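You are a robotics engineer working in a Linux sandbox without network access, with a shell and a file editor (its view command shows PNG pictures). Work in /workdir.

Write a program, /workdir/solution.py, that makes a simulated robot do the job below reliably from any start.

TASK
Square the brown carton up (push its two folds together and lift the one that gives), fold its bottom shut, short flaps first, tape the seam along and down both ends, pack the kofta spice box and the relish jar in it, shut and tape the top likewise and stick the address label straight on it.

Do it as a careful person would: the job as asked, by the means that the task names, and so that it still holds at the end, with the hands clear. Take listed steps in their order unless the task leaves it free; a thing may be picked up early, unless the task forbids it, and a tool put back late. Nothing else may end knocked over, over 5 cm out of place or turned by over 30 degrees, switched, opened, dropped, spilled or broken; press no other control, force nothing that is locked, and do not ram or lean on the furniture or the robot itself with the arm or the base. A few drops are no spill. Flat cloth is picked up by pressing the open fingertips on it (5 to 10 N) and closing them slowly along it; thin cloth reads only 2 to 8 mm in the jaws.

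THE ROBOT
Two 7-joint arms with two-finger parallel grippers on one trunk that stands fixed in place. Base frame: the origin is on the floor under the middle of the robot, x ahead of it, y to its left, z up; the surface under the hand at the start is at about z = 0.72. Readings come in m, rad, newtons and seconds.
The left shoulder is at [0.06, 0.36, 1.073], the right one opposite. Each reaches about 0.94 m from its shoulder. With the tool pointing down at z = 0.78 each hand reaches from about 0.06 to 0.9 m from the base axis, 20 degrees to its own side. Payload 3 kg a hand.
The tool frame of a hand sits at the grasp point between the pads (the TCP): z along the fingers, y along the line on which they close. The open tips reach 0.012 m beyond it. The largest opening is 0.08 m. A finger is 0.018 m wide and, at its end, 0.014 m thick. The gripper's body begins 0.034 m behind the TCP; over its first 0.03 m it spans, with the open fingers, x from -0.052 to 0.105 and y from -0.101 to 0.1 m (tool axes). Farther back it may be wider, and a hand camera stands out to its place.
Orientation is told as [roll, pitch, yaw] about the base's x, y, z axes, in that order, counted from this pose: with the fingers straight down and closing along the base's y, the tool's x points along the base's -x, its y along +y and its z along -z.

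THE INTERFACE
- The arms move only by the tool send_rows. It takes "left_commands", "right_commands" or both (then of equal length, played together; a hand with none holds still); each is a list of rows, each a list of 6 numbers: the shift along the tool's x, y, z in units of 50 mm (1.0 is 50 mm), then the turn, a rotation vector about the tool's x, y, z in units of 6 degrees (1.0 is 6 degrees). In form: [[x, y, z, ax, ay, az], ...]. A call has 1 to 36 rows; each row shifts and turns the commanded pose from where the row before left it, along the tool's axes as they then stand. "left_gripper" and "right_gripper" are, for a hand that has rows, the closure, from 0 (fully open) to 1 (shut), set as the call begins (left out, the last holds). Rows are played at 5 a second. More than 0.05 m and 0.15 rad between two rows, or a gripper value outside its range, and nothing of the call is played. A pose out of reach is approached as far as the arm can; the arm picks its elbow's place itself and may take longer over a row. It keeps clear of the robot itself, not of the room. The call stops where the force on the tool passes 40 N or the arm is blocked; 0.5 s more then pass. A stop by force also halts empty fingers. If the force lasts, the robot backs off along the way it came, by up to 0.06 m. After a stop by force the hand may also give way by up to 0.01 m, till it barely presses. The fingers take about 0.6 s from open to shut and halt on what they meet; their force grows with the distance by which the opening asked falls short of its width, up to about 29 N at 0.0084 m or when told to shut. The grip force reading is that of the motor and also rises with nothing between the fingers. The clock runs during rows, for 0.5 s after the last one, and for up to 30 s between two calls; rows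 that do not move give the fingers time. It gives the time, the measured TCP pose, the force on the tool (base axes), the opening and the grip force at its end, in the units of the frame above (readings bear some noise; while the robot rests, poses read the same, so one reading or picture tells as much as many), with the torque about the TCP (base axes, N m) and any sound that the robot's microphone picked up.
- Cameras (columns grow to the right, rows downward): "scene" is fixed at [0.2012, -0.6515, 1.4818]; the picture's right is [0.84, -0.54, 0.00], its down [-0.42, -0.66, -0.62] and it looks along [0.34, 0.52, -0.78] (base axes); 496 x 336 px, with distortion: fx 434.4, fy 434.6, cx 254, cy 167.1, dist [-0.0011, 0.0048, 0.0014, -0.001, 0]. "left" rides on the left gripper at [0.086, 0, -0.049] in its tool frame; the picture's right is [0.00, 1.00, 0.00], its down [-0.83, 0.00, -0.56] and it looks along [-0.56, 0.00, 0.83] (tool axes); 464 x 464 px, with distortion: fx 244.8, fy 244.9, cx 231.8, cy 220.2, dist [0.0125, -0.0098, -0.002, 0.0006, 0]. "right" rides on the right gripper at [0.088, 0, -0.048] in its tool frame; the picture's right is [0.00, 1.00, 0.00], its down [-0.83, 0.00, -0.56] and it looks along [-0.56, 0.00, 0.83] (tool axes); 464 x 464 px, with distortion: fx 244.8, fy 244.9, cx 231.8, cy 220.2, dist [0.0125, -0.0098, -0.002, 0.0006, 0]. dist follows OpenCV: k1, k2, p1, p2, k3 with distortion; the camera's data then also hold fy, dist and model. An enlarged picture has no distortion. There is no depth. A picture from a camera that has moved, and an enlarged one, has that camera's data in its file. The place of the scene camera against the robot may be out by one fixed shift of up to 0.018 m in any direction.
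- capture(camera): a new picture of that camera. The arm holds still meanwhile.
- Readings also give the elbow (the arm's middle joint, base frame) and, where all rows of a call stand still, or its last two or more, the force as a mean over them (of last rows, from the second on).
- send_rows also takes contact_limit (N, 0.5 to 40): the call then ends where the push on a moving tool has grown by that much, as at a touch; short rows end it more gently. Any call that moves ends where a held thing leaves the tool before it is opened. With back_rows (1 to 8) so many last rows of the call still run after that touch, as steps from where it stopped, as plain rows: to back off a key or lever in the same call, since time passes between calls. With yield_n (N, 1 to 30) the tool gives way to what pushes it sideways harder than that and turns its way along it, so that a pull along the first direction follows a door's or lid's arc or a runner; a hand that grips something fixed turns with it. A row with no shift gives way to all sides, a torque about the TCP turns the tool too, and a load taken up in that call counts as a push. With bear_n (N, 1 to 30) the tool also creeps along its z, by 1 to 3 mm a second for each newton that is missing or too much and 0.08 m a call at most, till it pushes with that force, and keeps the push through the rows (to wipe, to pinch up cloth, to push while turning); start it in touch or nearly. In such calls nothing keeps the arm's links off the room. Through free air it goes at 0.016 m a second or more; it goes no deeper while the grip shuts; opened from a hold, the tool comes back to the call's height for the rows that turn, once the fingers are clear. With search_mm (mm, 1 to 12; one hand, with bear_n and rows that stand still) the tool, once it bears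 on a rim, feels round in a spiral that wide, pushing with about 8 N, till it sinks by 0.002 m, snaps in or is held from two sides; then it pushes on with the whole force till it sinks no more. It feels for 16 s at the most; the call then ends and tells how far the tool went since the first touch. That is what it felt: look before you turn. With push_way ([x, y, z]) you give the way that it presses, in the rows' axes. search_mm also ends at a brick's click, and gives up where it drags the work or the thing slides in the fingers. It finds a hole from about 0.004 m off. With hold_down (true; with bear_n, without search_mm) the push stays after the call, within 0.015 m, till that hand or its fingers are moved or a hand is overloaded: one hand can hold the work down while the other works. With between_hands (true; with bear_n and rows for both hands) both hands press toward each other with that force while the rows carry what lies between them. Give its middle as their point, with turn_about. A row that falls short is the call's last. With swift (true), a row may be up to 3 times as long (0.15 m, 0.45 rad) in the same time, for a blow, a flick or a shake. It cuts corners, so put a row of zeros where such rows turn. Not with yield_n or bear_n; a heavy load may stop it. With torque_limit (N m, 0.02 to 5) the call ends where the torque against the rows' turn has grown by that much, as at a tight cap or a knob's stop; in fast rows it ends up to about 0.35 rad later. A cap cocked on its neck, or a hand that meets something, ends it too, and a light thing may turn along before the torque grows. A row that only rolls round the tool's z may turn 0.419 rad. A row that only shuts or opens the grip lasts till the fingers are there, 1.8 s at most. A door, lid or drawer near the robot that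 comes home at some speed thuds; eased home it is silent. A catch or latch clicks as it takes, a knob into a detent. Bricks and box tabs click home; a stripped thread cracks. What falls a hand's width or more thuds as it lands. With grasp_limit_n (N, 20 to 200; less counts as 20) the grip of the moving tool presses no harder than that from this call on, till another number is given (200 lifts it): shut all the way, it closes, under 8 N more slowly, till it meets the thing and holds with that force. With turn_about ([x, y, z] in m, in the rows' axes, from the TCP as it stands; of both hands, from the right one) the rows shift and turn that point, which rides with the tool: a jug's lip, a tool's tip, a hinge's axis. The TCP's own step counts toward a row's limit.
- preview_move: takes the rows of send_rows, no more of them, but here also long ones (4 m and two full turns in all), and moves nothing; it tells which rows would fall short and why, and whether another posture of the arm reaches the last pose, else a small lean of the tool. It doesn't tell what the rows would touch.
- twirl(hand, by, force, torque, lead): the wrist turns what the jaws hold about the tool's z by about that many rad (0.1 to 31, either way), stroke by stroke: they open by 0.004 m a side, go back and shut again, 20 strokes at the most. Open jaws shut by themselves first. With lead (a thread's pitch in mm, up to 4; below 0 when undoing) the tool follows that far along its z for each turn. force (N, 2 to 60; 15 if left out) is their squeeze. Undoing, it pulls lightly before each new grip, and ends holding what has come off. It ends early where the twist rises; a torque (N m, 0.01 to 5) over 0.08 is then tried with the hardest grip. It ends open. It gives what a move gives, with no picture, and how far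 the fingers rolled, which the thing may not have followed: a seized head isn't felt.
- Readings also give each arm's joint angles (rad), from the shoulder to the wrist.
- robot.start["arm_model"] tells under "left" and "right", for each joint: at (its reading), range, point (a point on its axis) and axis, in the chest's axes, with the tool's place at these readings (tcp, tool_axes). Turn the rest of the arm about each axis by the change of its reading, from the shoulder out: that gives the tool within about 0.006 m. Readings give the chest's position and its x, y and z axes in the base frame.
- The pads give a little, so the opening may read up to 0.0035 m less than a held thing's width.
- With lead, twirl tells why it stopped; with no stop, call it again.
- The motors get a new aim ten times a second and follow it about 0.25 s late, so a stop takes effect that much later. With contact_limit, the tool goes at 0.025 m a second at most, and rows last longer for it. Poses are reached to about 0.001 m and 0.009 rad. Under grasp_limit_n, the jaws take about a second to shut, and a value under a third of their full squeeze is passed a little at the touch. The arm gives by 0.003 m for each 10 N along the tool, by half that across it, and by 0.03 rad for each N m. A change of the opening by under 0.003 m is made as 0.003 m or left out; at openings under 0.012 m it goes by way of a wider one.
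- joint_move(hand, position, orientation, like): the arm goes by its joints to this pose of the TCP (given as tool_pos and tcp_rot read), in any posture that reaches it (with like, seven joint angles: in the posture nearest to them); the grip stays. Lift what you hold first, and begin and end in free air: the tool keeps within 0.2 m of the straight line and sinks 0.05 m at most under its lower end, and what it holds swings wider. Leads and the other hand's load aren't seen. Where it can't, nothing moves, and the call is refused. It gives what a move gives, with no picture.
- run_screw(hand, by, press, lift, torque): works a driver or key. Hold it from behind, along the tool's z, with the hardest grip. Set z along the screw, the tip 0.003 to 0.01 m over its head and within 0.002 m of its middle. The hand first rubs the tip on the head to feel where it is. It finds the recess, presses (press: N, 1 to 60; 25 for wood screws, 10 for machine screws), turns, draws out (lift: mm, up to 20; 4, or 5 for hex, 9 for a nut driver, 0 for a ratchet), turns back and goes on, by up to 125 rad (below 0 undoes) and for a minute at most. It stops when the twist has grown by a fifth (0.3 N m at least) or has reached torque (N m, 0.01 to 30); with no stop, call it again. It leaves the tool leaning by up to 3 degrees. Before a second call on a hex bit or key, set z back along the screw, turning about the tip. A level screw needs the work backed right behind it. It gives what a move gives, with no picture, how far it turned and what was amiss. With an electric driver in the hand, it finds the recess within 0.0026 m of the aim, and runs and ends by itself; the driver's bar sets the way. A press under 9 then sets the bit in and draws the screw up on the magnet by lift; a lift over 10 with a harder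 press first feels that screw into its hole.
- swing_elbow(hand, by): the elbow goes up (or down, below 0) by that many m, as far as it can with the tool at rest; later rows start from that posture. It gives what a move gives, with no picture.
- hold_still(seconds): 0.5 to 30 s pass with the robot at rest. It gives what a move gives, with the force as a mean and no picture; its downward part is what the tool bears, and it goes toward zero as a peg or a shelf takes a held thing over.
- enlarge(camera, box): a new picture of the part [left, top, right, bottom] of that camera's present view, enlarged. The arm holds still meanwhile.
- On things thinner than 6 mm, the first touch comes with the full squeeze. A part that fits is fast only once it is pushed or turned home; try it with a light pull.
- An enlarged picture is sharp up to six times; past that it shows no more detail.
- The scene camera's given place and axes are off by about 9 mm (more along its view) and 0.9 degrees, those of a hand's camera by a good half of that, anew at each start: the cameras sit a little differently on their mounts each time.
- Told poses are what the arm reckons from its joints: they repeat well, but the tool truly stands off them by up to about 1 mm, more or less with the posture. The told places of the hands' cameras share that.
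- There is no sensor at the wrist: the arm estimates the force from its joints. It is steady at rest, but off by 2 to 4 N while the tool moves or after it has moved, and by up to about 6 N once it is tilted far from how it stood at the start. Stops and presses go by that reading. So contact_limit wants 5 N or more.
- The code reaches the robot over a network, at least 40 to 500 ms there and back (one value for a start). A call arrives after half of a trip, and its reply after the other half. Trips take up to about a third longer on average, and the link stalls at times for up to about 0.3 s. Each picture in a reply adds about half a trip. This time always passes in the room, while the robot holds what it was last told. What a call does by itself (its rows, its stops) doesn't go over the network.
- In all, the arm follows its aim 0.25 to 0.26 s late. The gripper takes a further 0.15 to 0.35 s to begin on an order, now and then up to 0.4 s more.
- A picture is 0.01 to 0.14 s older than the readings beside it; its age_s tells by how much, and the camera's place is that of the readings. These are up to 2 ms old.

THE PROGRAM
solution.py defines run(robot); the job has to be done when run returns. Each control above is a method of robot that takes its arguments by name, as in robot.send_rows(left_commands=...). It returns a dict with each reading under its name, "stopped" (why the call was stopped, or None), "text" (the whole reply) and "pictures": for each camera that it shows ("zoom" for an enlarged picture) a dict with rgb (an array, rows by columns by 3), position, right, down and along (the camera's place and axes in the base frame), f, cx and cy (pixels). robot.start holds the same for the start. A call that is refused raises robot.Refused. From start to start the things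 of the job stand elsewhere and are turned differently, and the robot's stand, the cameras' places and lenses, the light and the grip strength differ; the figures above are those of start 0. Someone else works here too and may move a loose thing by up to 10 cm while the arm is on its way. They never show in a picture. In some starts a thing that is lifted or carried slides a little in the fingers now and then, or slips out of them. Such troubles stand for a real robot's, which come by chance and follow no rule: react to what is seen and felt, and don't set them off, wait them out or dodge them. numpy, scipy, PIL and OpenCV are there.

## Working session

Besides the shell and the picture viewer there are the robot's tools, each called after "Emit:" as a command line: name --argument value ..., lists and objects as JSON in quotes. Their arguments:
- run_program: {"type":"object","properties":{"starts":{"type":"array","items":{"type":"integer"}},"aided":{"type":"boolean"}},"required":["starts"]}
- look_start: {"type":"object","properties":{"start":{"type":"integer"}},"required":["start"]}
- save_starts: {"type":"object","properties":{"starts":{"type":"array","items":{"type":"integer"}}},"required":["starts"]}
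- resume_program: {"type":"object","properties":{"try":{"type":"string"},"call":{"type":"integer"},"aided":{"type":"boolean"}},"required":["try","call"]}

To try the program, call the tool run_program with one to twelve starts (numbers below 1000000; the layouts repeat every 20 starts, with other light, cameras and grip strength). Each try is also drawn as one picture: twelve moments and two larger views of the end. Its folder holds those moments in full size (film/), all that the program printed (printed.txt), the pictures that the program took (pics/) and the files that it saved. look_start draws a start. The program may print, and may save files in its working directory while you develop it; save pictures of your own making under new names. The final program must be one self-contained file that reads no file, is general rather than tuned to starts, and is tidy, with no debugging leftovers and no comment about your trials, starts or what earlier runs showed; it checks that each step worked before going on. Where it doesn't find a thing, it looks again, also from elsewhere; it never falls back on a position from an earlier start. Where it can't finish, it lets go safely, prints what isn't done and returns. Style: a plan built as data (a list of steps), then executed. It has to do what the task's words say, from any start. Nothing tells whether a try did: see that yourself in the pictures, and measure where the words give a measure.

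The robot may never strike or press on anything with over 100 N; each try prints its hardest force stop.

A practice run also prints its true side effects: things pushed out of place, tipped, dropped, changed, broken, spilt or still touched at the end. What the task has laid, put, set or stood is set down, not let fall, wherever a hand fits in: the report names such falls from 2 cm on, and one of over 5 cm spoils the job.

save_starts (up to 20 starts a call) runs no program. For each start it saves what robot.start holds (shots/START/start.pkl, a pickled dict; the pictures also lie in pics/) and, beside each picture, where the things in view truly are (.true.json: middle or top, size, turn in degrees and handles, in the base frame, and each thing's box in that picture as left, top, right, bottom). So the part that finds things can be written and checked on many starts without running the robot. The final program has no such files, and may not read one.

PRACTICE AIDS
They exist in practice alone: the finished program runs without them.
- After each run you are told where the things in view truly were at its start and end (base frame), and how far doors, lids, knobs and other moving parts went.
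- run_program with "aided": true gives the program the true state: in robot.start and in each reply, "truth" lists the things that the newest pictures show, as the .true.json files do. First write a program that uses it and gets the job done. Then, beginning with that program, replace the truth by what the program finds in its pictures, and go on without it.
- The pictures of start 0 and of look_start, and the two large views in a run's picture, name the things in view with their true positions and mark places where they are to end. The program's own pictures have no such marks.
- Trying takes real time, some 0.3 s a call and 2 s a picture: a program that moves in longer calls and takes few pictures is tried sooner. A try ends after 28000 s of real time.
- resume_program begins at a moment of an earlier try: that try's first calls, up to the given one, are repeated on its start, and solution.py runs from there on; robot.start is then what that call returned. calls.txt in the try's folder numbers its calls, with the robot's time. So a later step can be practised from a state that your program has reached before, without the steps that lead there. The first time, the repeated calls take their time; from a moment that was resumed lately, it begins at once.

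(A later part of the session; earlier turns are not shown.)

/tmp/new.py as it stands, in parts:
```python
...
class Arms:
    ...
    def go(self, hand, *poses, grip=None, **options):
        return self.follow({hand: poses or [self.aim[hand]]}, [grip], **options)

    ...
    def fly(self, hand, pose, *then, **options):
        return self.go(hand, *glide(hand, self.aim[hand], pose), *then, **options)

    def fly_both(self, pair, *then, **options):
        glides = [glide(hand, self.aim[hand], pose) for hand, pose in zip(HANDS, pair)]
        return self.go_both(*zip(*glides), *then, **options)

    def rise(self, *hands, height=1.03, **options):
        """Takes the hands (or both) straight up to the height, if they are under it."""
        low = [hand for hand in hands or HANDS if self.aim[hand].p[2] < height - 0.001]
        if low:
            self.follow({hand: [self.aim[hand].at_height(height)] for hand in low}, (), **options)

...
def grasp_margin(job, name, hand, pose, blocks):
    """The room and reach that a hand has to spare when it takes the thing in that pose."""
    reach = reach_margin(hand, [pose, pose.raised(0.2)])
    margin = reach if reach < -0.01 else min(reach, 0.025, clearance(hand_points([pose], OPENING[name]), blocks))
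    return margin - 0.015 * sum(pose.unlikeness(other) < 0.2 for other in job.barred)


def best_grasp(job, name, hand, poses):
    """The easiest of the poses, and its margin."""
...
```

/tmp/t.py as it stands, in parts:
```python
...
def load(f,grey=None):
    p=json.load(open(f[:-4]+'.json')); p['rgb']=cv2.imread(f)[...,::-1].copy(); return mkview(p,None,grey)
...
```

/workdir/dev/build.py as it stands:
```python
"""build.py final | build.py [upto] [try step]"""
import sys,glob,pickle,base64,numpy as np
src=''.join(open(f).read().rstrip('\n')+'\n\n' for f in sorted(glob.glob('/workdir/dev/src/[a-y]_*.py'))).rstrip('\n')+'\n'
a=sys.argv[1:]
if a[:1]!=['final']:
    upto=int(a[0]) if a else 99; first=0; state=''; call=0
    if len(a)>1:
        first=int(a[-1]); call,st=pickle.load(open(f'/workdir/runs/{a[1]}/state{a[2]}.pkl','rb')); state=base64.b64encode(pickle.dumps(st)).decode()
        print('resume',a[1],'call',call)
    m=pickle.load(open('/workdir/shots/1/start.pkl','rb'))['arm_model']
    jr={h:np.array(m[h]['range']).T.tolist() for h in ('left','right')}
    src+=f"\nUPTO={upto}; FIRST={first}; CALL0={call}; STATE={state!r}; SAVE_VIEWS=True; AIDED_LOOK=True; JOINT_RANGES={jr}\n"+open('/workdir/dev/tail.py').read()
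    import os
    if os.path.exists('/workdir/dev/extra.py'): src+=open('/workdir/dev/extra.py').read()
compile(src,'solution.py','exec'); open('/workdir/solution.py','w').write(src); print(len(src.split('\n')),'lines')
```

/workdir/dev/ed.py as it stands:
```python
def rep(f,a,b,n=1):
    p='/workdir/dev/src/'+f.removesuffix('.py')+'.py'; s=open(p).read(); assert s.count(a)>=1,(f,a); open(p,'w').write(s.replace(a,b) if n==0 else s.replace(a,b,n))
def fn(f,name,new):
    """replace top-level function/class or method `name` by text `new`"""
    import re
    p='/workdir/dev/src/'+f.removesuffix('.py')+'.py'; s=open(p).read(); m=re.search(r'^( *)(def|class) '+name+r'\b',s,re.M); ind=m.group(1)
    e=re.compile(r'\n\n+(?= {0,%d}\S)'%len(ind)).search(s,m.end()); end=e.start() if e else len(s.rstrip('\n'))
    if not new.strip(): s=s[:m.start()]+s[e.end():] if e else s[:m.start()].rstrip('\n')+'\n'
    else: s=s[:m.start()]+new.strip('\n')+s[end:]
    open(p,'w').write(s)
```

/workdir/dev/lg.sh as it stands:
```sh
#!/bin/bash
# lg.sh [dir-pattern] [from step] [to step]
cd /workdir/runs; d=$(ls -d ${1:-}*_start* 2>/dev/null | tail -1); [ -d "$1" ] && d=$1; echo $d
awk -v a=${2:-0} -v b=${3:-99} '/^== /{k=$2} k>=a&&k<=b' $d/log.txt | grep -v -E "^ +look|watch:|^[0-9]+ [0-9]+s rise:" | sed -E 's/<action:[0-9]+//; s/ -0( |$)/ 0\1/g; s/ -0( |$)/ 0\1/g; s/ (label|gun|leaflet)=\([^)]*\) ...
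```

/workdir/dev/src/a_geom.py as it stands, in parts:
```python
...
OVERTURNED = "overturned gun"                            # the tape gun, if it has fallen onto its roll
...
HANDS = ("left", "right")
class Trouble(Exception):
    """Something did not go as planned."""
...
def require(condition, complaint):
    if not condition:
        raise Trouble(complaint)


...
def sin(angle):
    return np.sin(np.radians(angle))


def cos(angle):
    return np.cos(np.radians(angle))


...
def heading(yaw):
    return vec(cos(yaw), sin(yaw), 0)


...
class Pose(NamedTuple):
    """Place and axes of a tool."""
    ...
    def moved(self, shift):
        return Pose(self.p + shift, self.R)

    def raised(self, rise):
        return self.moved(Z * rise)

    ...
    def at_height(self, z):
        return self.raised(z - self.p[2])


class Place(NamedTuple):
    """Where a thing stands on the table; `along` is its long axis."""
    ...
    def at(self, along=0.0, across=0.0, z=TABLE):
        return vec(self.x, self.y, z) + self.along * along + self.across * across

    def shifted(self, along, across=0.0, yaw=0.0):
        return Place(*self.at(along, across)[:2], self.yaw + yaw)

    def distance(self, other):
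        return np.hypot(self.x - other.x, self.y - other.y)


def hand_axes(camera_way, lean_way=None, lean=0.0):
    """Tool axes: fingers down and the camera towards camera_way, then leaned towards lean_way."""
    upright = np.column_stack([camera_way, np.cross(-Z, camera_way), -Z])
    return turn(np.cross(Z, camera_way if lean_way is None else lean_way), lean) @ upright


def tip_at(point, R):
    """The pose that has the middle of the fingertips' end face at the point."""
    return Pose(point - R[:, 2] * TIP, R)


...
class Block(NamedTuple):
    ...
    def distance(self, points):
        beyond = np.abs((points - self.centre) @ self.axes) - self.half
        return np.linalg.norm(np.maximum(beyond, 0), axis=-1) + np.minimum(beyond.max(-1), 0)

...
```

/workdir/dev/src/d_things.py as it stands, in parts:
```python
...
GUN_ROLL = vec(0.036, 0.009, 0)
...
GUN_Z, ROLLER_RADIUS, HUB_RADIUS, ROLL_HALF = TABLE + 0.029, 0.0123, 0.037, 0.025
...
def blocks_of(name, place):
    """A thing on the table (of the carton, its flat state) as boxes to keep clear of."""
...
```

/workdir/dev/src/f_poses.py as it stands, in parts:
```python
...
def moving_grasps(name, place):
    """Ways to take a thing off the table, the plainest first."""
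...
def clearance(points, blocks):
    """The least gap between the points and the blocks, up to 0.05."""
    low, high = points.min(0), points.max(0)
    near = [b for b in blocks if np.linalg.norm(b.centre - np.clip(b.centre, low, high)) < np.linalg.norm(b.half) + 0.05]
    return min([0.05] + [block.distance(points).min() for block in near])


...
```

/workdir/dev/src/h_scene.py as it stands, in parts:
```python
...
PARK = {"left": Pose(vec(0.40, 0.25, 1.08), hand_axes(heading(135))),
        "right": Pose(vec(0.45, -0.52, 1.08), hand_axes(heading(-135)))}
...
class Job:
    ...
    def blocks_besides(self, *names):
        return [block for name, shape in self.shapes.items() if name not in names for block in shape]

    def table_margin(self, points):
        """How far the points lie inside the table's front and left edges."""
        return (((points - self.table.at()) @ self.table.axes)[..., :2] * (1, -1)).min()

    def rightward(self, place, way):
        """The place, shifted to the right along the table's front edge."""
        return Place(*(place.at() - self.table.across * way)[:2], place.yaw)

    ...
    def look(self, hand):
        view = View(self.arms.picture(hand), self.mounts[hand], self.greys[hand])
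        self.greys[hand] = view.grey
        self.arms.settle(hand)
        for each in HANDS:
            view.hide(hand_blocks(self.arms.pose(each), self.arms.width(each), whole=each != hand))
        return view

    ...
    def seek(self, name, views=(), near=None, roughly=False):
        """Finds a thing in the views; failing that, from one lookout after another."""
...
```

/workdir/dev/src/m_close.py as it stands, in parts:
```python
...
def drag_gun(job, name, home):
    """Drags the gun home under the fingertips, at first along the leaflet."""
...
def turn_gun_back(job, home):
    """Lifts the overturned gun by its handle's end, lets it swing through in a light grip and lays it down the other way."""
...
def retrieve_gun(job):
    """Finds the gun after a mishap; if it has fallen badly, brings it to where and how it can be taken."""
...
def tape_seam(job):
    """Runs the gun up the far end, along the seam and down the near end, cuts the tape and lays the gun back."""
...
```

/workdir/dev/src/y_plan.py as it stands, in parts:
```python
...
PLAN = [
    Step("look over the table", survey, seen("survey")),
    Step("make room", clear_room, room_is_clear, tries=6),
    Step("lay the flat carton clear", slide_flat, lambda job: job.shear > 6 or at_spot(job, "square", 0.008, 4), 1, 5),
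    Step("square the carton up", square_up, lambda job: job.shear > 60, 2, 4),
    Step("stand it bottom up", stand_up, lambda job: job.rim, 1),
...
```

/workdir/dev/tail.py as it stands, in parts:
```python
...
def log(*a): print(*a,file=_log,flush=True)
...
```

```bash
cd /workdir/dev; cat src/h_scene*; cat src/f_poses*
```

```text
# ---------------------------------------------------------------- what is where

KEEPER = {"carton": "right", "gun": "right", OVERTURNED: "right", "leaflet": "right", "label": "left", "jar": "left", "box": "left"}
PARK = {"left": Pose(vec(0.40, 0.25, 1.08), hand_axes(heading(135))),
        "right": Pose(vec(0.45, -0.52, 1.08), hand_axes(heading(-135)))}
PARK_JOINTS = {"left": [0.31, -0.61, 0.0, 2.63, 0.0, 1.12, -0.47], "right": [-0.39, -0.39, 0.0, 2.45, 0.0, 1.08, -1.18]}
ASIDE = {"left": Pose(vec(0.3, 0.68, 1.1), hand_axes(-X)),                   # while the other hand works on its side
         "right": Pose(vec(0.16, -0.76, 1.08), hand_axes(heading(-170)))}


class Job:
    """The arms, and what their cameras have shown so far."""

    def __init__(self, robot):
        self.arms = Arms(robot)
        self.mounts = {hand: np.zeros(6) for hand in HANDS}
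        self.greys = dict.fromkeys(HANDS)
        self.table = None
        self.places, self.shapes = {}, {}          # of the things on the table
        self.spots = {}                            # where the carton is to be squared, stood up and worked on
        self.needed = None                         # points of the room that this takes
        self.rim = None                            # height of the carton's upper hinges, once it stands
        self.shear, self.flaps = 2.0, OPEN         # the angle between its walls, and those of its upper flaps
        self.inside = None                         # how it looked inside when the last thing had been packed
        self.seen_done = set()                     # the things found, the seams taped, the things packed, the label stuck
        self.gun_home = None                       # where the gun belongs, until it has been laid back
        self.gun_aside = 0.0                       # how far to the right of there it was last laid
        self.barred = []                           # grasps on the way to which the hand has met something
        self.label_in_hand = False
        self.held = None                           # what is held, by which hand, and a pose to set it down in

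    @property
    def carton(self):
        return self.places["carton"]

    def flap(self, which):
        return Flap.of(self.carton, self.rim, which, self.flaps[which])

    def note(self, name, place, shape=None):
        self.places[name], self.shapes[name] = place, shape or blocks_of(name, place)

    def blocks_besides(self, *names):
        return [block for name, shape in self.shapes.items() if name not in names for block in shape]

    def table_margin(self, points):
        """How far the points lie inside the table's front and left edges."""
        return (((points - self.table.at()) @ self.table.axes)[..., :2] * (1, -1)).min()

    def rightward(self, place, way):
        """The place, shifted to the right along the table's front edge."""
        return Place(*(place.at() - self.table.across * way)[:2], place.yaw)

    def park(self):
        """Takes the hands out of the way, true to their aim and with the elbows on top, where they keep clear of each other."""
        with suppress(Trouble):
            self.arms.rise()
            self.arms.fly_both([PARK[hand] for hand in HANDS])
        for hand in HANDS:
            with suppress(Trouble):
                self.untwist(hand)

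    def untwist(self, hand):
        try:
            self.arms.take_posture(hand, PARK[hand], PARK_JOINTS[hand])
        except Trouble:                            # it is easier from where the upper arm stands upright
            upright = SHOULDER[hand] + heading(yaw_of(PARK[hand].p - SHOULDER[hand])) * 0.47
            self.arms.fly(hand, Pose(upright, PARK[hand].R))
            self.arms.lift_elbow(hand, 0.2)
            self.arms.take_posture(hand, PARK[hand], PARK_JOINTS[hand])

    def look(self, hand):
        view = View(self.arms.picture(hand), self.mounts[hand], self.greys[hand])
        self.greys[hand] = view.grey
        self.arms.settle(hand)
        for each in HANDS:
            view.hide(hand_blocks(self.arms.pose(each), self.arms.width(each), whole=each != hand))
        return view

    def look_from(self, hand, pose):
        self.arms.fly(hand, pose, rest=1)
        return self.look(hand)

    def seek(self, name, views=(), near=None, roughly=False):
        """Finds a thing in the views; failing that, from one lookout after another."""
        hand = KEEPER[name]
        side = 1 if hand == "left" else -1
        lookouts = [viewpoint(vec(x, y * side - 0.1, 1.17), vec(x + 0.12, y * side - 0.1, TABLE), 0)
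                    for x, y in ((0.36, 0.2), (0.58, 0.2), (0.55, 0.42), (0.36, 0.42))]
        others = [face for block in self.blocks_besides(name) for face in block.faces()]
        place = find(name, views, near, others, roughly) if views else None
        for lookout in lookouts:
            if place is None:
                self.arms.rise()
                self.arms.fly_both([lookout if each == hand else PARK[each] for each in HANDS], rest=1)
                place = find(name, [self.look(hand)], None, others, roughly)
        require(place, f"the {name} is nowhere to be seen")
        self.note(name, place)
        return place

    def confirm(self, name, hand):
        """Places the thing more exactly from close by. If it has been moved, looks for it and gives up the move."""
        before = self.places[name]
        values, found = fit_outline([self.look(hand)], LOOKS[name].outline, before, (0.01, 0.01, 5), (20, 12, 7, 4, 2.5))
        if found < 0.25 or before.distance(Place(*values)) > 0.012:
            self.arms.rise(hand, rest=1)
            self.seek(name, [self.look(hand)], near=before)
            raise Trouble(f"the {name} is not where it was")
        self.note(name, Place(*values))

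    def watch(self, target, yaws=(135, -105)):
        """A view of the target from either side."""
        self.arms.rise(height=target[2] + 0.12)
        poses = [Pose(target + heading(yaw) * 0.17 + Z * 0.23, hand_axes(heading(yaw))) for yaw in yaws]
        self.arms.fly_both(list(map(within_reach, HANDS, poses)), grips=(int(self.label_in_hand), 0), rest=1)
        return [self.look(hand) for hand in HANDS]

    def measure_lying(self, guess, shear):
        """Places the carton that lies on its side, and finds how far it is opened."""
        views = self.watch(guess.at(z=TABLE + 0.17))
        values, found = max((fit_outline(views, LYING, (*guess, start), (0.03, 0.03, 10, 15), (20, 12, 7, 4, 2.5))
                             for start in (shear, 55, 20)), key=lambda fit: fit[1])
        require(found > 0.3, "the carton doesn't lie as expected")
        place, self.shear = Place(*values[:3]), values[3]
        self.note("carton", place, [Block.standing(place, (-0.115, 0.15), (-0.127, 0.127), (0, 0.16))])

    def measure_standing(self, flaps=None, guess=None, views=None):
        """Places the standing carton, and finds the angles of its walls and upper flaps. Returns the views."""
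        guess, flaps = guess or self.carton, self.flaps if flaps is None else flaps
        views = views or self.watch(guess.at(z=self.rim))
        values, found = fit_standing(views, self.rim, guess, self.shear, flaps)
        if found < 0.5:
            chart = Chart(guess.x + vec(-0.3, 0.3), guess.y + vec(-0.3, 0.3), 0.005)
            rough, _ = chart.best_place(chart.mean(views, lambda v: v.card, self.rim - 0.02) ** 2,
                                        lambda p: [quad(p.at(-END, -SIDE), p.along * 2 * END, p.across * 2 * SIDE)],
                                        guess.yaw + np.arange(-40, 41, 8))
            values, found = max((values, found), fit_standing(views, self.rim, rough, self.shear, flaps), key=lambda fit: fit[1])
        require(found > 0.3, "the carton doesn't stand as expected")
        place, self.shear, self.flaps = Place(*values[:3]), values[3], values[4:]
        self.note("carton", place, [standing_block(place, self.rim, -min(self.flaps))])
        return views

    def find_carton(self):
        if self.rim:
            self.measure_standing(SHUT if self.rim in self.seen_done else None)
        elif self.shear > 6:
            self.measure_lying(self.carton, self.shear)
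        else:
            middle = self.carton.at(0.075)
            middle[0] = min(middle[0], 0.68)
            self.arms.rise()
            self.seek("carton", [self.look_from("right", viewpoint(middle + vec(-0.11, 0, 0.36), middle, 0))], near=self.carton)


def survey(job):
    """Finds all things, and from several views of two of them, how the cameras sit on their mounts."""
    arms = job.arms
    job.shapes.clear()
    job.greys = dict.fromkeys(HANDS)
    arms.fly_both([viewpoint(vec(0.42, y, 1.2), vec(0.56, y, TABLE), 0) for y in (0.12, -0.4)], grips=(0, 0), rest=1)
    views = {hand: [job.look(hand)] for hand in HANDS}
    carton = job.seek("carton", views["left"] + views["right"], roughly=True)
    label = job.seek("label", views["left"], roughly=True)
    for hand, side, target in (("right", 1, carton.at(0.075)), ("left", -1, (carton.at(-0.1) + label.at()) / 2)):
        target[0] = min(target[0], 0.66)
        for yaw, offset in ((0, vec(-0.12, 0.02, 0.33)), (90, vec(-0.03, -0.11, 0.36)), (160, vec(0.06, -0.05, 0.36))):
            views[hand].append(job.look_from(hand, viewpoint(target + offset * (1, side, 1), target, yaw * side)))
        arms.fly(hand, PARK[hand])
        job.mounts[hand] = fit_mount(views[hand], [(LYING, carton), (LABEL, label)])
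    job.table = find_table(views["left"] + views["right"])
    for name in ("carton", "label", "gun", "leaflet", "jar", "box"):
        job.seek(name, views["left"] + views["right"] if name == "leaflet" else views[KEEPER[name]])
    job.seen_done.add("survey")

# ---------------------------------------------------------------- where the hands go

DRIFT = 0.068                                                 # how far the carton slides while it is squared
ASKEW = turn(Y, -14)                                          # keeps the left wrist off the right shoulder as it lifts the carton
GUN_ASIDE = (0.0, 0.02, 0.04, 0.06, 0.08)                     # how far the gun may give way while the carton is turned over
GUN_GRIP = Pose(vec(-0.032, -0.0172, -0.003), FINGERS_DOWN)   # the hand, in the gun's axes


def pitched(way, pitch):
    """Tool axes with the fingers pointing that way and down by the pitch, one above the other."""
    return hand_axes(np.cross(Z, way), -way, 90 - pitch)


def squaring(base, angle, push, lift=0.0):
    """The fingertips at the two folds of the carton, which lies on a wall at `base` and is opened by the angle."""
    behind = CARD * sin(angle)
    if angle > 45:                                               # the rising wall must miss the left gripper
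        behind = max(behind, 0.038 + CARD * sin(angle) - (0.059 - CARD * cos(angle)) * cos(angle) / sin(angle))
    low = np.interp(angle, (15, 30, 50), (0.003, 0.0045, 0.006))
    left = base.at(push - LENGTH / 2 - behind, 0, TABLE + low)
    right = base.at(LENGTH / 2 + WIDTH * cos(angle) - push, 0, TABLE + CARD + WIDTH * sin(angle) + lift)
    return [Pose(point - R @ vec(-0.009, 0, TIP), R)
            for point, R in ((left, hand_axes(-base.along, lean=5)), (right, hand_axes(base.along, lean=4)))]


def drifted(flat, angle):
    """The carton is slid to the right as it opens, so that it has room to lean over to the left."""
    return flat.shifted(np.interp(angle, (30, 50, 90), (0, 0.04, 0.085)))


def roof_pinch(lying, shear, pitch):
    """The left hand round the edge of the lying carton's uppermost bottom flap."""
    edge = lying.at(WIDTH * cos(shear), -HEIGHT / 2 - FLAP, TABLE + 1.5 * CARD + WIDTH * sin(shear))
    R = pitched(lying.across, pitch)
    return Pose(edge + R @ vec(0, 0.011, 0.011), R @ ASKEW)


def down_to_roof(lying, shear):
    """The way there, steep at first."""
    return [roof_pinch(lying, shear, pitch).moved(Z * up - lying.across * back)
            for pitch, up, back in ((72, 0.13, 0.02), (64, 0.03, 0.016), (54, 0.006, 0.012), (48, 0, 0))]


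def lifted_by_roof(pinch, lying):
    """The way up from there, on which the carton swings round to hang."""
    return [Pose(pinch.p + (Z + lying.across * 0.6) * rise, pitched(lying.across, pitch) @ ASKEW)
            for rise, pitch in ((0.08, 48), (0.12, 55), (0.15, 75), (0.15, 90))]


def stood_down(place, tilt=0.0):
    """The left hand when the carton that hangs from it, askew and tilted, has its lowest edge where it is to stand."""
    pinch = Flap.of(place.shifted(0.02), RIM_INVERTED, LEFT_SIDE).pinch(-1)
    wall = place.across * 2 * SIDE + Z * (RIM_INVERTED - TABLE)
    return Pose(pinch.p + turn(place.along, tilt) @ wall - wall, pinch.R @ ASKEW)


def astride_corners(carton, shear, gap=0.0):
    """Both hands, a little open, each with its fingertips round a sharp corner of the inverted carton."""
    poses = []
    for side in (-1, 1):
        out, lean_way = heading(carton.yaw + 38) * side, heading(carton.yaw + 12) * side
        corner = carton.at(side * (END + SIDE * cos(shear)), side * SIDE * sin(shear), RIM_INVERTED - 0.03)
        poses.append(tip_at(corner + out * (gap - 0.005), hand_axes(out, lean_way, 47)))
    return poses


class Flap(NamedTuple):
    """An upper flap: the middle of its hinge, the way out of the carton and how far it is folded in."""
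    hinge: np.ndarray
    out: np.ndarray
    angle: float

    @classmethod
    def of(cls, carton, rim, which, angle=0.0):
        out, short = heading(carton.yaw + 90 * (which - 1)), which in (FAR_END, NEAR_END)
        return cls(carton.at(z=rim - SHORT_DROP * short) + out * (END_HINGE if short else SIDE_HINGE), out, angle)

    def pinch(self, camera_side):
        """The fingers round the middle of the flap's edge."""
        way, _ = flap_ways(self.out, self.angle)
        return Pose(self.hinge + way * (FLAP - 0.011), hand_axes(np.cross(self.out, Z) * camera_side, -self.out, self.angle))

    def on_edge(self, angle, R, push=0.0015):
        """The fingertips' end face on the flap's edge."""
        way, _ = flap_ways(self.out, angle)
        return tip_at(self.hinge + way * FLAP + self.out * CARD / 2 + R[:, 2] * push, R)

    def on_face(self, angle, radius, R, face=1, gap=0.0):
        """A fingertip on the flap's outer (1) or inner (-1) face."""
        way, normal = flap_ways(self.out, angle)
        return touching(self.hinge + way * radius + face * normal * (CARD / 2 + gap), face * normal, R)

    def beside_edge(self, angle, gap=0.0):
        """The side of the nearly upright fingers against the flap's edge."""
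        way, _ = flap_ways(self.out, angle)
        return Pose(self.hinge + way * FLAP + self.out * (0.011 + gap), hand_axes(self.out, lean=8))


def gun_on(carton, rim, along, up, pitch):
    """The right hand when the gun's roller is at that place over the seam, its handle raised by the pitch."""
    nose = carton.along * cos(pitch) - Z * sin(pitch)
    axes = np.column_stack([nose, np.cross(-carton.across, nose), -carton.across])
    return Pose(carton.at(along, 0, rim + up) + axes @ (GUN_GRIP.p - GUN_ROLLER), axes @ GUN_GRIP.R)


def astride_seam(carton, rim, along):
    """The left hand with one open finger on each long flap."""
    return Pose(carton.at(along, 0, rim + 0.006), hand_axes(carton.along * np.sign(along)))


def label_pinch(label, back=0.0):
    """The left hand round the label's overhanging end, or that far short of it."""
    return tip_at(label.at(0.017 - LABEL_LENGTH / 2 - back, 0, LABEL_Z), pitched(label.along, 40))


def label_held(carton, along, up, pitch):
    """The left hand with the label's near end at that place over the lid."""
    return tip_at(carton.at(along, LABEL_ACROSS, LID + up), pitched(carton.along, pitch))


def gun_blocks(hand):
    """The gun in the hand, as boxes."""
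    axes = hand.R @ GUN_GRIP.R.T
    origin = hand.p - axes @ GUN_GRIP.p - axes @ (Z * GUN_Z)
    return [Block(origin + axes @ b.centre, axes @ b.axes, b.half) for b in blocks_of("gun", Place(0, 0))]


def skimming(start, end):
    """The way from one pose of the hand to another on which the gun stays low; until it hangs, too low for its nose to droop."""
    poses = glide("right", start, end, 12)
    gaps = [np.interp(-pose.R[2, 2], (cos(70), cos(40)), (0.04, 0.003)) for pose in poses]
    lowest = [min(block.points(1)[:, 2].min() for block in gun_blocks(pose)) for pose in poses]
    return [pose.raised(TABLE + gap - z) for pose, gap, z in zip(poses, gaps, lowest)]


def upending(place, side, angle):
    """The hand on the end of the gun's handle, raised about its nose by the angle; it lies on its plate (1) or its roll (-1)."""
    grip = place.at(0.153 - 0.285 * cos(angle), side * GUN_GRIP.p[1], GUN_Z - 0.007 + 0.285 * sin(angle))
    return Pose(grip, hand_axes(-place.along * side, -place.along, np.interp(angle, (30, 65), (0, 45))))


def squeezing(pivot, roll, push):
    """Both hands, nearly level, pressing on the long walls at the pivot (a place and its height)."""
    place, z = pivot
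    up = turn(place.across, roll) @ Z
    relief = max(15, place.yaw - 7) * roll / 90                  # keeps the left wrist off the end of its range
    poses = []
    for out, slant in ((place.across, 8 + relief), (-place.across, 8)):
        fingers = -out * cos(slant) - up * sin(slant)
        camera = up * cos(slant) - out * sin(slant)
        R = np.column_stack([camera, np.cross(fingers, camera), fingers])
        poses.append(tip_at(place.at(z=z) + out * (SIDE - push + 0.009 * abs(sin(slant))), R))
    return poses


def quarter_turn(start, end, corner, push=0.006):
    """The squeezed carton turned by 90 degrees, its lowest edge (along, below the pivot) just over the table."""
    pairs = [squeezing(start, -90, push)]
    for angle in np.linspace(0, 90, 16):
        place = Place(*(vec(*start[0]) + (vec(*end[0]) - start[0]) * angle / 90))
        pairs.append(squeezing((place, TABLE + 0.013 + corner[0] * sin(angle) + corner[1] * cos(angle)), angle - 90, push))
    return pairs + [squeezing(end, 0, push)]


def flip_turns(carton, goal):
    """Start, end and lowest edge of the two quarter turns that bring the inverted carton upright at the goal."""
    midway = goal._replace(yaw=min(goal.yaw, 12))
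    return [((carton.shifted(-0.035), TABLE + 0.13), (midway.shifted(0.04), TABLE + END + 0.035), (END + 0.035, 0.13)),
            ((midway.shifted(0.002), TABLE + END + 0.02), (goal.shifted(0.02), TABLE + 0.087), (0.087, END + 0.02))]


def moving_grasps(name, place):
    """Ways to take a thing off the table, the plainest first."""
    if name == "gun":
        return [Pose(place.at(z=GUN_Z) + place.axes @ GUN_GRIP.p, place.axes @ GUN_GRIP.R)]
    if name == OVERTURNED:
        return [upending(place, -1, 0)]
    if name == "jar":
        return [Pose(place.at(z=TABLE + 0.055), hand_axes(heading(yaw))) for yaw in range(0, 360, 20)]
    return [Pose(place.at(along * end, 0, TABLE + 0.037), hand_axes(place.along * end, lean=lean))
            for along, lean in ((0, 0), (-0.015, 0), (0.015, 0), (-0.02, -25), (0.02, 15)) for end in (1, -1)]


def packing_grasp(name, place, camera_way, floor=0.0):
    """The hand on the jar or the box, leaning so that it can reach the carton's floor."""
    ahead, z, lean = (0.0, 0.052, 34) if name == "jar" else (0.005, 0.033, 34)
    return Pose(place.at(z=TABLE + floor + z) + camera_way * ahead, hand_axes(camera_way, lean=-lean))


def packing_grasps(name, place):
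    ways = [heading(yaw) for yaw in range(0, 360, 20)] if name == "jar" else [place.along, -place.along]
    return [packing_grasp(name, place, way) for way in ways]


# ---------------------------------------------------------------- room to work in

@lru_cache
def hand_shape(opening):
    return np.concatenate([block.points() for block in hand_blocks(Pose(np.zeros(3), np.eye(3)), opening)])


def hand_points(poses, opening=0.0):
    return np.concatenate([pose.p + hand_shape(opening) @ pose.R.T for pose in poses])


def face_points(faces):
    u, v = np.reshape(np.meshgrid(*[np.linspace(0, 1, 14)] * 2), (2, -1, 1))
    return np.concatenate([face[0] + u * (face[1] - face[0]) + v * (face[3] - face[0]) for face in faces])


def underside(*clouds):
    """The lowest of the points over each bit of the table."""
    points = np.concatenate(clouds)
    points = points[np.argsort(points[:, 2])]
    _, first = np.unique(np.floor(points[:, :2] / 0.012) @ (1, 1000), return_index=True)
    return points[first]


def placed(points, place):
    return place.at(z=0) + points @ place.axes.T


def clearance(points, blocks):
    """The least gap between the points and the blocks, up to 0.05."""
    low, high = points.min(0), points.max(0)
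    near = [b for b in blocks if np.linalg.norm(b.centre - np.clip(b.centre, low, high)) < np.linalg.norm(b.half) + 0.05]
    return min([0.05] + [block.distance(points).min() for block in near])


def reach_margin(hand, poses):
    """How far the poses stay within the arm's reach, the wrist's turn and clear of the other arm's shoulder."""
    margins = []
    for pose in poses:
        stretch = np.linalg.norm(pose.wrist - SHOULDER[hand])
        twist = twist_and_lean(hand, pose)[0] - yaw_of(pose.p - SHOULDER[hand]) - (45 if hand == "right" else -45)
        margins += [stretch - 0.3, 0.775 - stretch, (155 - abs(twist)) / 1000,
                    np.linalg.norm(pose.wrist - SHOULDER[hand] * (1, -1, 1)) - 0.2]
    return min(margins)


def sheet_room(*places):
    """The flat carton at those places, counted as thick so that an overlap with anything shows in full."""
    points = underside(*[face_points(lying_faces(place)) for place in places])
    return np.concatenate([points, points + Z * 0.022])


def corners_between(start, goal):
    """Where the flat carton turns the corner if it is slid first lengthwise, or first crosswise."""
    along, across, _ = (goal.at() - start.at()) @ start.axes
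    return start.shifted(along), start.shifted(0, across)


def squaring_room():
    """What the hands and the carton sweep through while it is squared and stood up, in the flat carton's axes."""
    flat = Place(0, 0)
    lying = flat.shifted(DRIFT)
    hands = [pose for angle in (2, 15, 30, 50, 90) for pose in squaring(drifted(flat, angle), angle, -0.01)]
    return np.concatenate([sheet_room(flat), underside(hand_points(hands + down_to_roof(lying, 88), 0.056),
                                                       face_points(lying_faces((*lying, 110)) + lying_faces((*lying, 137))))])


def standing_room():
    """The same while it is stood down, hanging askew, and turned."""
    return underside(*[face_points(standing_faces((*place, *OPEN), RIM_INVERTED))
                       for place in ((0, 0, 0, 72), (0, 0.015, 0, 97), (0, 0, -35, 90))])


def taping_extremes(carton, rim):
    return [gun_on(carton, rim, *way) for way in ((0.14, -0.06, 84), (-0.133, 0, 40), (-0.133, -0.06, 58))]


def working_room(yaw):
    """The same for all that is done to the carton at its working place, which has that yaw."""
    carton = Place(0, 0, yaw)
    hands = [pose for turning in flip_turns(carton, carton) for pair in quarter_turn(*turning, -0.015)[1::4] for pose in pair]
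    guns = taping_extremes(carton, RIM_UPRIGHT)
    return underside(hand_points(hands, 0.048), hand_points(guns, 0.022),
                     face_points(standing_faces((*carton, 90, *OPEN), RIM_INVERTED)),
                     *[block.points() for pose in guns for block in gun_blocks(pose)])
```

```bash
cd /workdir/dev; cat > x_over.txt <<'EOF'
def _overturn(job):
    if _st.get('did'): return tape_seam(job)
    _st['did']=1
    arms,home=job.arms,job.places['gun']; job.gun_home=home
    arms.fly_both([PARK[h] for h in HANDS])
    home=job.seek('gun',[job.look('right')],near=home)
    grasp=Pose(home.at(-.13,-.0172,GUN_Z-.003),hand_axes(-home.along))
    arms.fly('right',grasp.at_height(1.03),grasp.raised(.06),grip=.3); arms.go('right',grasp,rest=1); arms.go('right',grip=1,rest=4)
    def arc(place,y,cam,a): return Pose(place.at(.153-.283*cos(a),y,GUN_Z-.003+.283*sin(a)),hand_axes(cam,-place.along,np.interp(a,(30,65),(0,45))))
    arms.go('right',*[arc(home,-.0172,-home.along,a) for a in np.linspace(0,65,7)],arc(home,-.0172,-home.along,65).raised(.06),step=.02,rest=2)
    goal=home._replace(yaw=home.yaw+GOAL[2]).shifted(*GOAL[:2])
    try:
        arms.fly('right',arc(goal,.0172,goal.along,65).raised(.06),step=.02,spin=5,rest=2)
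        arms.go('right',*[arc(goal,.0172,goal.along,a) for a in np.linspace(65,0,13)],step=.015,rest=2)
    except Trouble as e: raise KeyError(str(e))
    arms.go('right',grip=.3,rest=4); arms.rise('right')
    log('GOAL',goal,'home',home)
    del job.shapes['gun']
    raise Trouble('overturned on purpose')
PLAN[9]=PLAN[9]._replace(action=_overturn); FULL=list(PLAN)
EOF
(echo "GOAL=(.07,.06,15)"; cat x_over.txt) > extra.py
python - <<'EOF'
import pickle
c,st=pickle.load(open('/workdir/runs/120_start247/state9.pkl','rb')); print(c,st['places'])
EOF
python build.py 11 120_start247 9; ls /workdir/runs | tail -8
```

```text
128 {'carton': ('Place', (np.float64(0.47870353886375394), np.float64(-0.23766631767466914), np.float64(29.933667636735258))), 'label': ('Place', (np.float64(0.5875940212379583), np.float64(-0.023874904071234427), np.float64(-1.2471735009119982))), 'gun': ('Place', (np.float64(0.47704519183610566), np.float64(-0.55809663734968), np.float64(12.19436000187853))), 'leaflet': ('Place', (np.float64(0.7380000000000005), np.float64(-0.3079999999999994), 12)), 'jar': ('Place', (np.float64(0.5501271814851411), np.float64(0.14982859608870014), np.float64(0.0))), 'box': ('Place', (np.float64(0.40511527262307384), np.float64(0.07939723260368448), np.float64(59.77090278828506)))}
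resume 120_start247 call 128
2264 lines
123_start265
123_start266
123_start267
123_start268
123_start269
124_start247
125_start247
126_start247
```

```bash
cd /workdir/dev; (echo "GOAL=(.07,.06,-87)"; cat x_over.txt) > extra.py; python build.py 11 120_start247 9
```

```text
resume 120_start247 call 128
2264 lines
```

Emit:
resume_program --try "120_start247" --call 128 --aided true

```text
start 247: the program ran to its end; ended at 598 s after 173 calls; force stops 0; side effects: none; picture: runs/127_start247/film.png
truly, at the start (base frame, m): brown carton middle [0.489, -0.215, 0.722], turned -86.0 degrees; kofta spice box middle [0.405, 0.08, 0.74], turned 60.0 degrees; brown carton inside top [0.444, -0.219, 0.798], turned -86.0 degrees; relish jar middle [0.4, -0.021, 0.752], turned 126.0 degrees; address label middle [0.587, -0.024, 0.795], turned -91.0 degrees; label feeder middle [0.613, -0.025, 0.757], turned -91.0 degrees; brown carton back bottom flap middle [0.411, -0.371, 0.731], turned to 0.0 degrees (shut 90.0, open 0.0); brown carton back wall middle [0.5, -0.365, 0.731], turned to 178.0 degrees (shut 90.0, open 0.0); red tape gun middle [0.477, -0.559, 0.749], turned 11.0 degrees; brown carton back top flap middle [0.588, -0.358, 0.731], turned to 0.0 degrees (shut 90.0, open 0.0); brown carton front bottom flap middle [0.4, -0.222, 0.722], turned to 0.0 degrees (shut 90.0, open 0.0); brown carton left bottom flap middle [0.402, -0.186, 0.728], turned to 0.0 degrees (shut 90.0, open 0.0); brown carton left top flap middle [0.571, -0.174, 0.728], turned to 0.0 degrees (shut 90.0, open 0.0); brown carton left wall middle [0.486, -0.18, 0.728], turned to 2.0 degrees (shut 90.0, open 0.0); brown carton front top flap middle [0.577, -0.209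, 0.722], turned to 0.0 degrees (shut 90.0, open 0.0)
truly, at the end (base frame, m): brown carton middle [0.443, -0.17, 0.846], turned -150.0 degrees; kofta spice box middle [0.405, 0.08, 0.74], turned 60.0 degrees; relish jar middle [0.55, 0.15, 0.752], turned 127.0 degrees; address label middle [0.587, -0.024, 0.795], turned -91.0 degrees; brown carton front bottom flap middle [0.456, -0.192, 0.925], turned to 42.7 degrees (shut 90.0, open 0.0); brown carton back bottom flap middle [0.499, -0.28, 0.92], turned to 52.5 degrees (shut 90.0, open 0.0); brown carton right bottom flap middle [0.415, -0.276, 0.894], turned to 88.7 degrees (shut 90.0, open 0.0); brown carton right wall middle [0.381, -0.293, 0.846], turned to 87.5 degrees (shut 90.0, open 0.0); brown carton back wall middle [0.514, -0.306, 0.846], turned to 92.5 degrees (shut 90.0, open 0.0); brown carton left bottom flap middle [0.541, -0.2, 0.894], turned to 88.5 degrees (shut 90.0, open 0.0); brown carton front top flap middle [0.443, -0.17, 0.758], turned to 1.1 degrees (shut 90.0, open 0.0); brown carton right top flap middle [0.381, -0.293, 0.762], turned to -0.0 degrees (shut 90.0, open 0.0); brown carton back top flap middle [0.513, -0.305, 0.758], turned to 2.0 degrees (shut 90.0, open 0.0); red tape gun middle [0.505, -0.51, 0.747], turned -77.0 degrees
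truly, parts that move: brown carton back bottom flap turns from 90 (shut) to 0 (open) degrees: 0 at the start, 0 to 52.5 on the way, 52.5 at the end; brown carton back wall turns from 90 (shut) to 0 (open) degrees: 178 at the start, 92.5 to 178 on the way, 92.5 at the end; brown carton back top flap turns from 90 (shut) to 0 (open) degrees: 0 at the start, 0 to 2 on the way, 2 at the end; brown carton front bottom flap turns from 90 (shut) to 0 (open) degrees: 0 at the start, 0 to 42.7 on the way, 42.7 at the end; brown carton left bottom flap turns from 90 (shut) to 0 (open) degrees: 0 at the start, 0 to 88.5 on the way, 88.5 at the end; brown carton left top flap turns from 90 (shut) to 0 (open) degrees: 0 at the start, 0 to 0 on the way, 0 at the end; brown carton left wall turns from 90 (shut) to 0 (open) degrees: 2 at the start, 2 to 87.5 on the way, 87.5 at the end; brown carton front top flap turns from 90 (shut) to 0 (open) degrees: 0 at the start, 0 to 1.1 on the way, 1.1 at the end
Trouble on trying to tape the bottom: overturned on purpose
Trouble on trying to tape the bottom: the right hand can't get at the overturned gun
Trouble on trying to tape the bottom: the right hand can't get at the overturned gun
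Trouble on trying to tape the bottom: the right hand can't get at the overturned gun
Trouble on trying to tape the bottom: the right hand can't get at the overturned gun
Trouble on trying to tape the bottom: the right hand can't get at the overturned gun
Trouble on trying to tape the bottom: the right hand can't get at the overturned gun
Stopped, as it doesn't work. Not done: tape the bottom; turn it upright; spread the top open; pack the spice b
```

```bash
cd /workdir/dev; W=200 ./lg.sh 127_start247 128 215 | cut -c1-200 | head -90; cat src/d_things* | sed -n 1,200p | grep -n -i "overturn" 
```

```text
127_start247
86:def overturned_gun_faces(values):
103:    if name in ("gun", OVERTURNED):
143:OVERTURNED_GUN = GUN._replace(faces=overturned_gun_faces)
163:    OVERTURNED: Looks(OVERTURNED_GUN.faces, lambda v: v.red, TABLE + 0.042, range(-180, 180, 5), 0.45, OVERTURNED_GUN),
```

View /workdir/runs/127_start247/film.png

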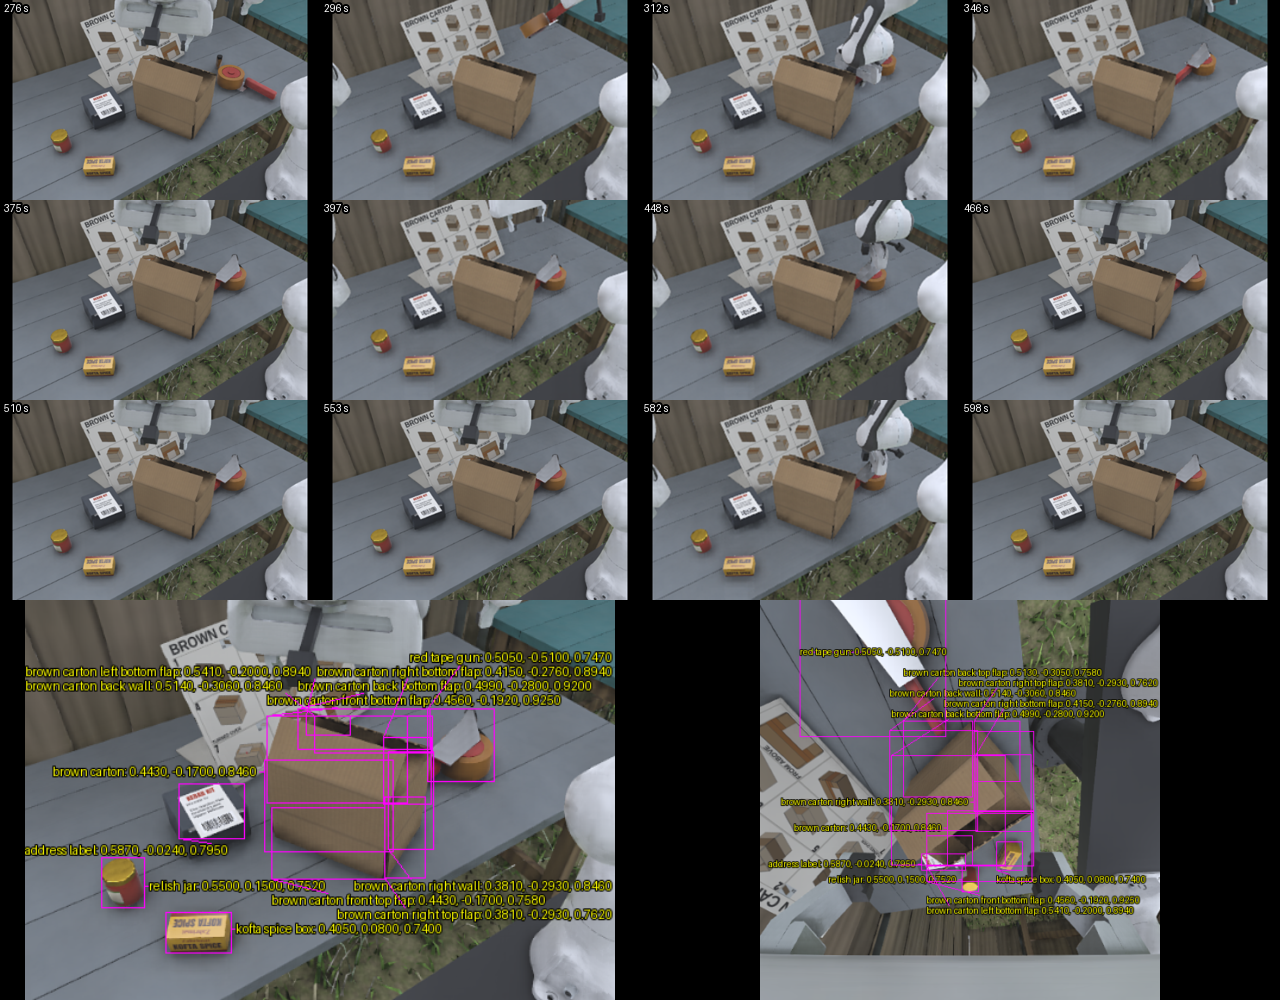

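```bash
cd /workdir/dev; cat > /tmp/e.py <<'EOF'
from ed import *
fn('m_close','drag_gun','''def drag_gun(job, name, home):
    """Unless the gun lies well, drags it under the fingertips to near its home, at first along the leaflet."""
    arms, place, blocks, sideways = job.arms, job.places[name], job.blocks_besides(name), job.places["leaflet"].across

    def ease(spot):
        points = np.concatenate([block.points(0.03) for block in blocks_of(name, spot)])
        room = min(clearance(points, blocks), job.table_margin(spot.at()) - 0.06, 0.02)
        return min(room, grasp_margin(job, name, "right", moving_grasps(name, spot)[0], blocks))

    if ease(place) > 0 and place.distance(home) < 0.2:
        return
    spots = [job.rightward(Place(home.x + ahead, home.y, place.yaw), way) for ahead, way in product(*[np.arange(-1, 6) * 0.03] * 2)]
    spot = max(spots, key=lambda spot: ease(spot) - 0.03 * spot.distance(home))
    hub = place.at(GUN_ROLL[0], 0, GUN_Z + ROLL_HALF)
    touch, margin = best_grasp(job, name, "right", [tip_at(hub, hand_axes(heading(yaw))) for yaw in range(0, 360, 15)])
    require(margin > -0.008, "the right hand can't get at the gun")
    arms.fly("right", touch.at_height(1.03), touch.raised(0.035), grip=1)
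    arms.go("right", touch.raised(-0.005), step=0.004, contact_limit=8)
    touch, way = arms.aim["right"], spot.at() - place.at()
    del job.shapes[name]
    arms.go("right", touch.moved(sideways * (way @ sideways)), touch.moved(way), step=0.012, bear_n=12)
    arms.rise("right", rest=1)
    job.seek(name, [job.look("right")], near=spot)
''')
fn('m_close','retrieve_gun','''def retrieve_gun(job):
    """Finds the gun after a mishap; if it has fallen badly, brings it to where and how it can be taken."""
    home = job.gun_home or job.places["gun"]
    job.shapes.pop(OVERTURNED, None)
    try:
        job.seek("gun")
    except Trouble:
        job.seek(OVERTURNED)
        drag_gun(job, OVERTURNED, home)
        turn_gun_back(job, home)
    drag_gun(job, "gun", home)
''')
EOF
export PYTHONPATH=.:$PYTHONPATH; python /tmp/e.py; sed -n 60,110p src/m_close*; sed -n 60,125p src/d_things*; cat lg.sh; (echo "GOAL=(.07,.06,-87)"; cat x_over.txt) > extra.py; python build.py 11 120_start247 9
```

```text
def drag_gun(job, name, home):
    """Unless the gun lies well, drags it under the fingertips to near its home, at first along the leaflet."""
    arms, place, blocks, sideways = job.arms, job.places[name], job.blocks_besides(name), job.places["leaflet"].across

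    def ease(spot):
        points = np.concatenate([block.points(0.03) for block in blocks_of(name, spot)])
        room = min(clearance(points, blocks), job.table_margin(spot.at()) - 0.06, 0.02)
        return min(room, grasp_margin(job, name, "right", moving_grasps(name, spot)[0], blocks))

    if ease(place) > 0 and place.distance(home) < 0.2:
        return
    spots = [job.rightward(Place(home.x + ahead, home.y, place.yaw), way) for ahead, way in product(*[np.arange(-1, 6) * 0.03] * 2)]
    spot = max(spots, key=lambda spot: ease(spot) - 0.03 * spot.distance(home))
    hub = place.at(GUN_ROLL[0], 0, GUN_Z + ROLL_HALF)
    touch, margin = best_grasp(job, name, "right", [tip_at(hub, hand_axes(heading(yaw))) for yaw in range(0, 360, 15)])
    require(margin > -0.008, "the right hand can't get at the gun")
    arms.fly("right", touch.at_height(1.03), touch.raised(0.035), grip=1)
    arms.go("right", touch.raised(-0.005), step=0.004, contact_limit=8)
    touch, way = arms.aim["right"], spot.at() - place.at()
    del job.shapes[name]
    arms.go("right", touch.moved(sideways * (way @ sideways)), touch.moved(way), step=0.012, bear_n=12)
    arms.rise("right", rest=1)
    job.seek(name, [job.look("right")], near=spot)


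def turn_gun_back(job, home):
    """Lifts the overturned gun by its handle's end, lets it swing through in a light grip and lays it down the other way."""
    arms = job.arms
    take(job, OVERTURNED, "right", moving_grasps)
    lifting, laying = ([upending(place, side, angle) for angle in np.linspace(0, 65, 9)]
                       for place, side in ((job.places[OVERTURNED], -1), (home, 1)))
    arms.go("right", *lifting, lifting[-1].raised(0.06), grip=0.76, step=0.02)
    arms.fly("right", laying[-1].raised(0.06), step=0.02, spin=5, rest=2)
    arms.go("right", *laying[::-1], step=0.015, rest=1)
    release(job)
    arms.rise("right", rest=1)
    job.seek("gun", [job.look("right")], near=home)


def retrieve_gun(job):
    """Finds the gun after a mishap; if it has fallen badly, brings it to where and how it can be taken."""
    home = job.gun_home or job.places["gun"]
    job.shapes.pop(OVERTURNED, None)
    try:
        job.seek("gun")
    except Trouble:
        job.seek(OVERTURNED)
        drag_gun(job, OVERTURNED, home)
        turn_gun_back(job, home)
    place, shear = Place(*values[:3]), values[3]
    origin = place.at(-WIDTH / 2 * cos(shear), -WIDTH / 2 * sin(shear), rim - HEIGHT / 2)
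    return tube_faces(origin, place.along, place.across, Z, shear, OPEN if rim == RIM_INVERTED else SHUT, values[4:8])


def label_faces(values, z=LABEL_Z):
    place = Place(*values[:3])
    return [quad(place.at(-LABEL_LENGTH / 2, -LABEL_WIDTH / 2, z), place.along * LABEL_LENGTH, place.across * LABEL_WIDTH)]


def leaflet_faces(place):
    """The leaflet's foot, as it shows on a chart of the table."""
    return [quad(place.at(0, -LEAFLET_WIDTH / 2), place.across * LEAFLET_WIDTH, place.along * 0.08)]


def lid_faces(values):
    return [disc(vec(values[0], values[1], TABLE + JAR_HEIGHT), JAR_RADIUS - 0.001)]


def gun_faces(values):
    """The gun's red parts: handle and hub."""
    place = Place(*values)
    hub = disc(place.at(*GUN_ROLL[:2], GUN_Z + ROLL_HALF), HUB_RADIUS, 28)
    return Block.spanning(place.at(z=GUN_Z), place.axes, *GUN_HANDLE).faces() + [hub]


def overturned_gun_faces(values):
    """As much of them as its plate leaves in view when that is on top."""
    place = Place(*values)
    hub = disc(GUN_ROLL * (1, -1, 1) + Z * (TABLE + 2 * ROLL_HALF), HUB_RADIUS, 48)
    handle = Block.standing(place, (-0.153, -0.04), (0.0062, 0.0282), (0.007, 0.037))
    return handle.faces() + [place.at(z=0) + hub[hub[:, 1] < -0.022] @ place.axes.T]


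def blocks_of(name, place):
    """A thing on the table (of the carton, its flat state) as boxes to keep clear of."""
    if name == "carton":
        return [Block.standing(place, (-0.112, 0.262), (-0.127, 0.127), (0, 0.013))]
    if name == "jar":
        return [Block.standing(place.shifted(0, 0, yaw), (-0.026, 0.026), (-0.014, 0.014), (0, JAR_HEIGHT))
                for yaw in (0, 60, 120)]
    if name == "box":
        return [Block(place.at(z=TABLE + BOX_SIZE[2] / 2), place.axes, BOX_SIZE / 2)]
    if name in ("gun", OVERTURNED):
        roll = place.shifted(*GUN_ROLL[:2])
        handle = Block.standing(place, *GUN_HANDLE[:2], (0, 0.045))
        nose = Block.standing(place, (0.08, 0.155), (-0.063, -0.015), (0, 0.056))
        return [Block.standing(roll.shifted(0, 0, yaw), (-0.054, 0.054), (-0.023, 0.023), (0, 0.058))
                for yaw in (0, 45, 90, 135)] + [handle, nose]
    if name == "label":
        return [Block.standing(place, (-0.033, 0.086), (-0.06, 0.06), (0, 0.075)),
                Block.standing(place, (-0.057, -0.033), (-0.038, 0.038), (0.06, 0.076))]
    axes = turn(place.across, LEAFLET_LEAN) @ place.axes
    return [Block.spanning(place.at(), axes, (0, 0.05), (-LEAFLET_WIDTH / 2, LEAFLET_WIDTH / 2), (0, LEAFLET_HEIGHT))]


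def standing_block(place, rim, splay):
    half = SIDE + FLAP * sin(max(0, splay))
    return Block.standing(place, (-END, END), (-half, half), (0, rim + FLAP - TABLE))


def block_faces(name, place):
    return [face for block in blocks_of(name, place) for face in block.faces()]


def card_contrast(view):
#!/bin/bash
# lg.sh [dir-pattern] [from step] [to step]
cd /workdir/runs; d=$(ls -d ${1:-}*_start* 2>/dev/null | tail -1); [ -d "$1" ] && d=$1; echo $d
awk -v a=${2:-0} -v b=${3:-99} '/^== /{k=$2} k>=a&&k<=b' $d/log.txt | grep -v -E "^ +look|watch:|^[0-9]+ [0-9]+s rise:" | sed -E 's/<action:[0-9]+//; s/ -0( |$)/ 0\1/g; s/ -0( |$)/ 0\1/g; s/ (label|gun|leaflet)=\([^)]*\)(\[[^]]*\])?//g' | cut -c1-${W:-210}
resume 120_start247 call 128
2272 lines
```

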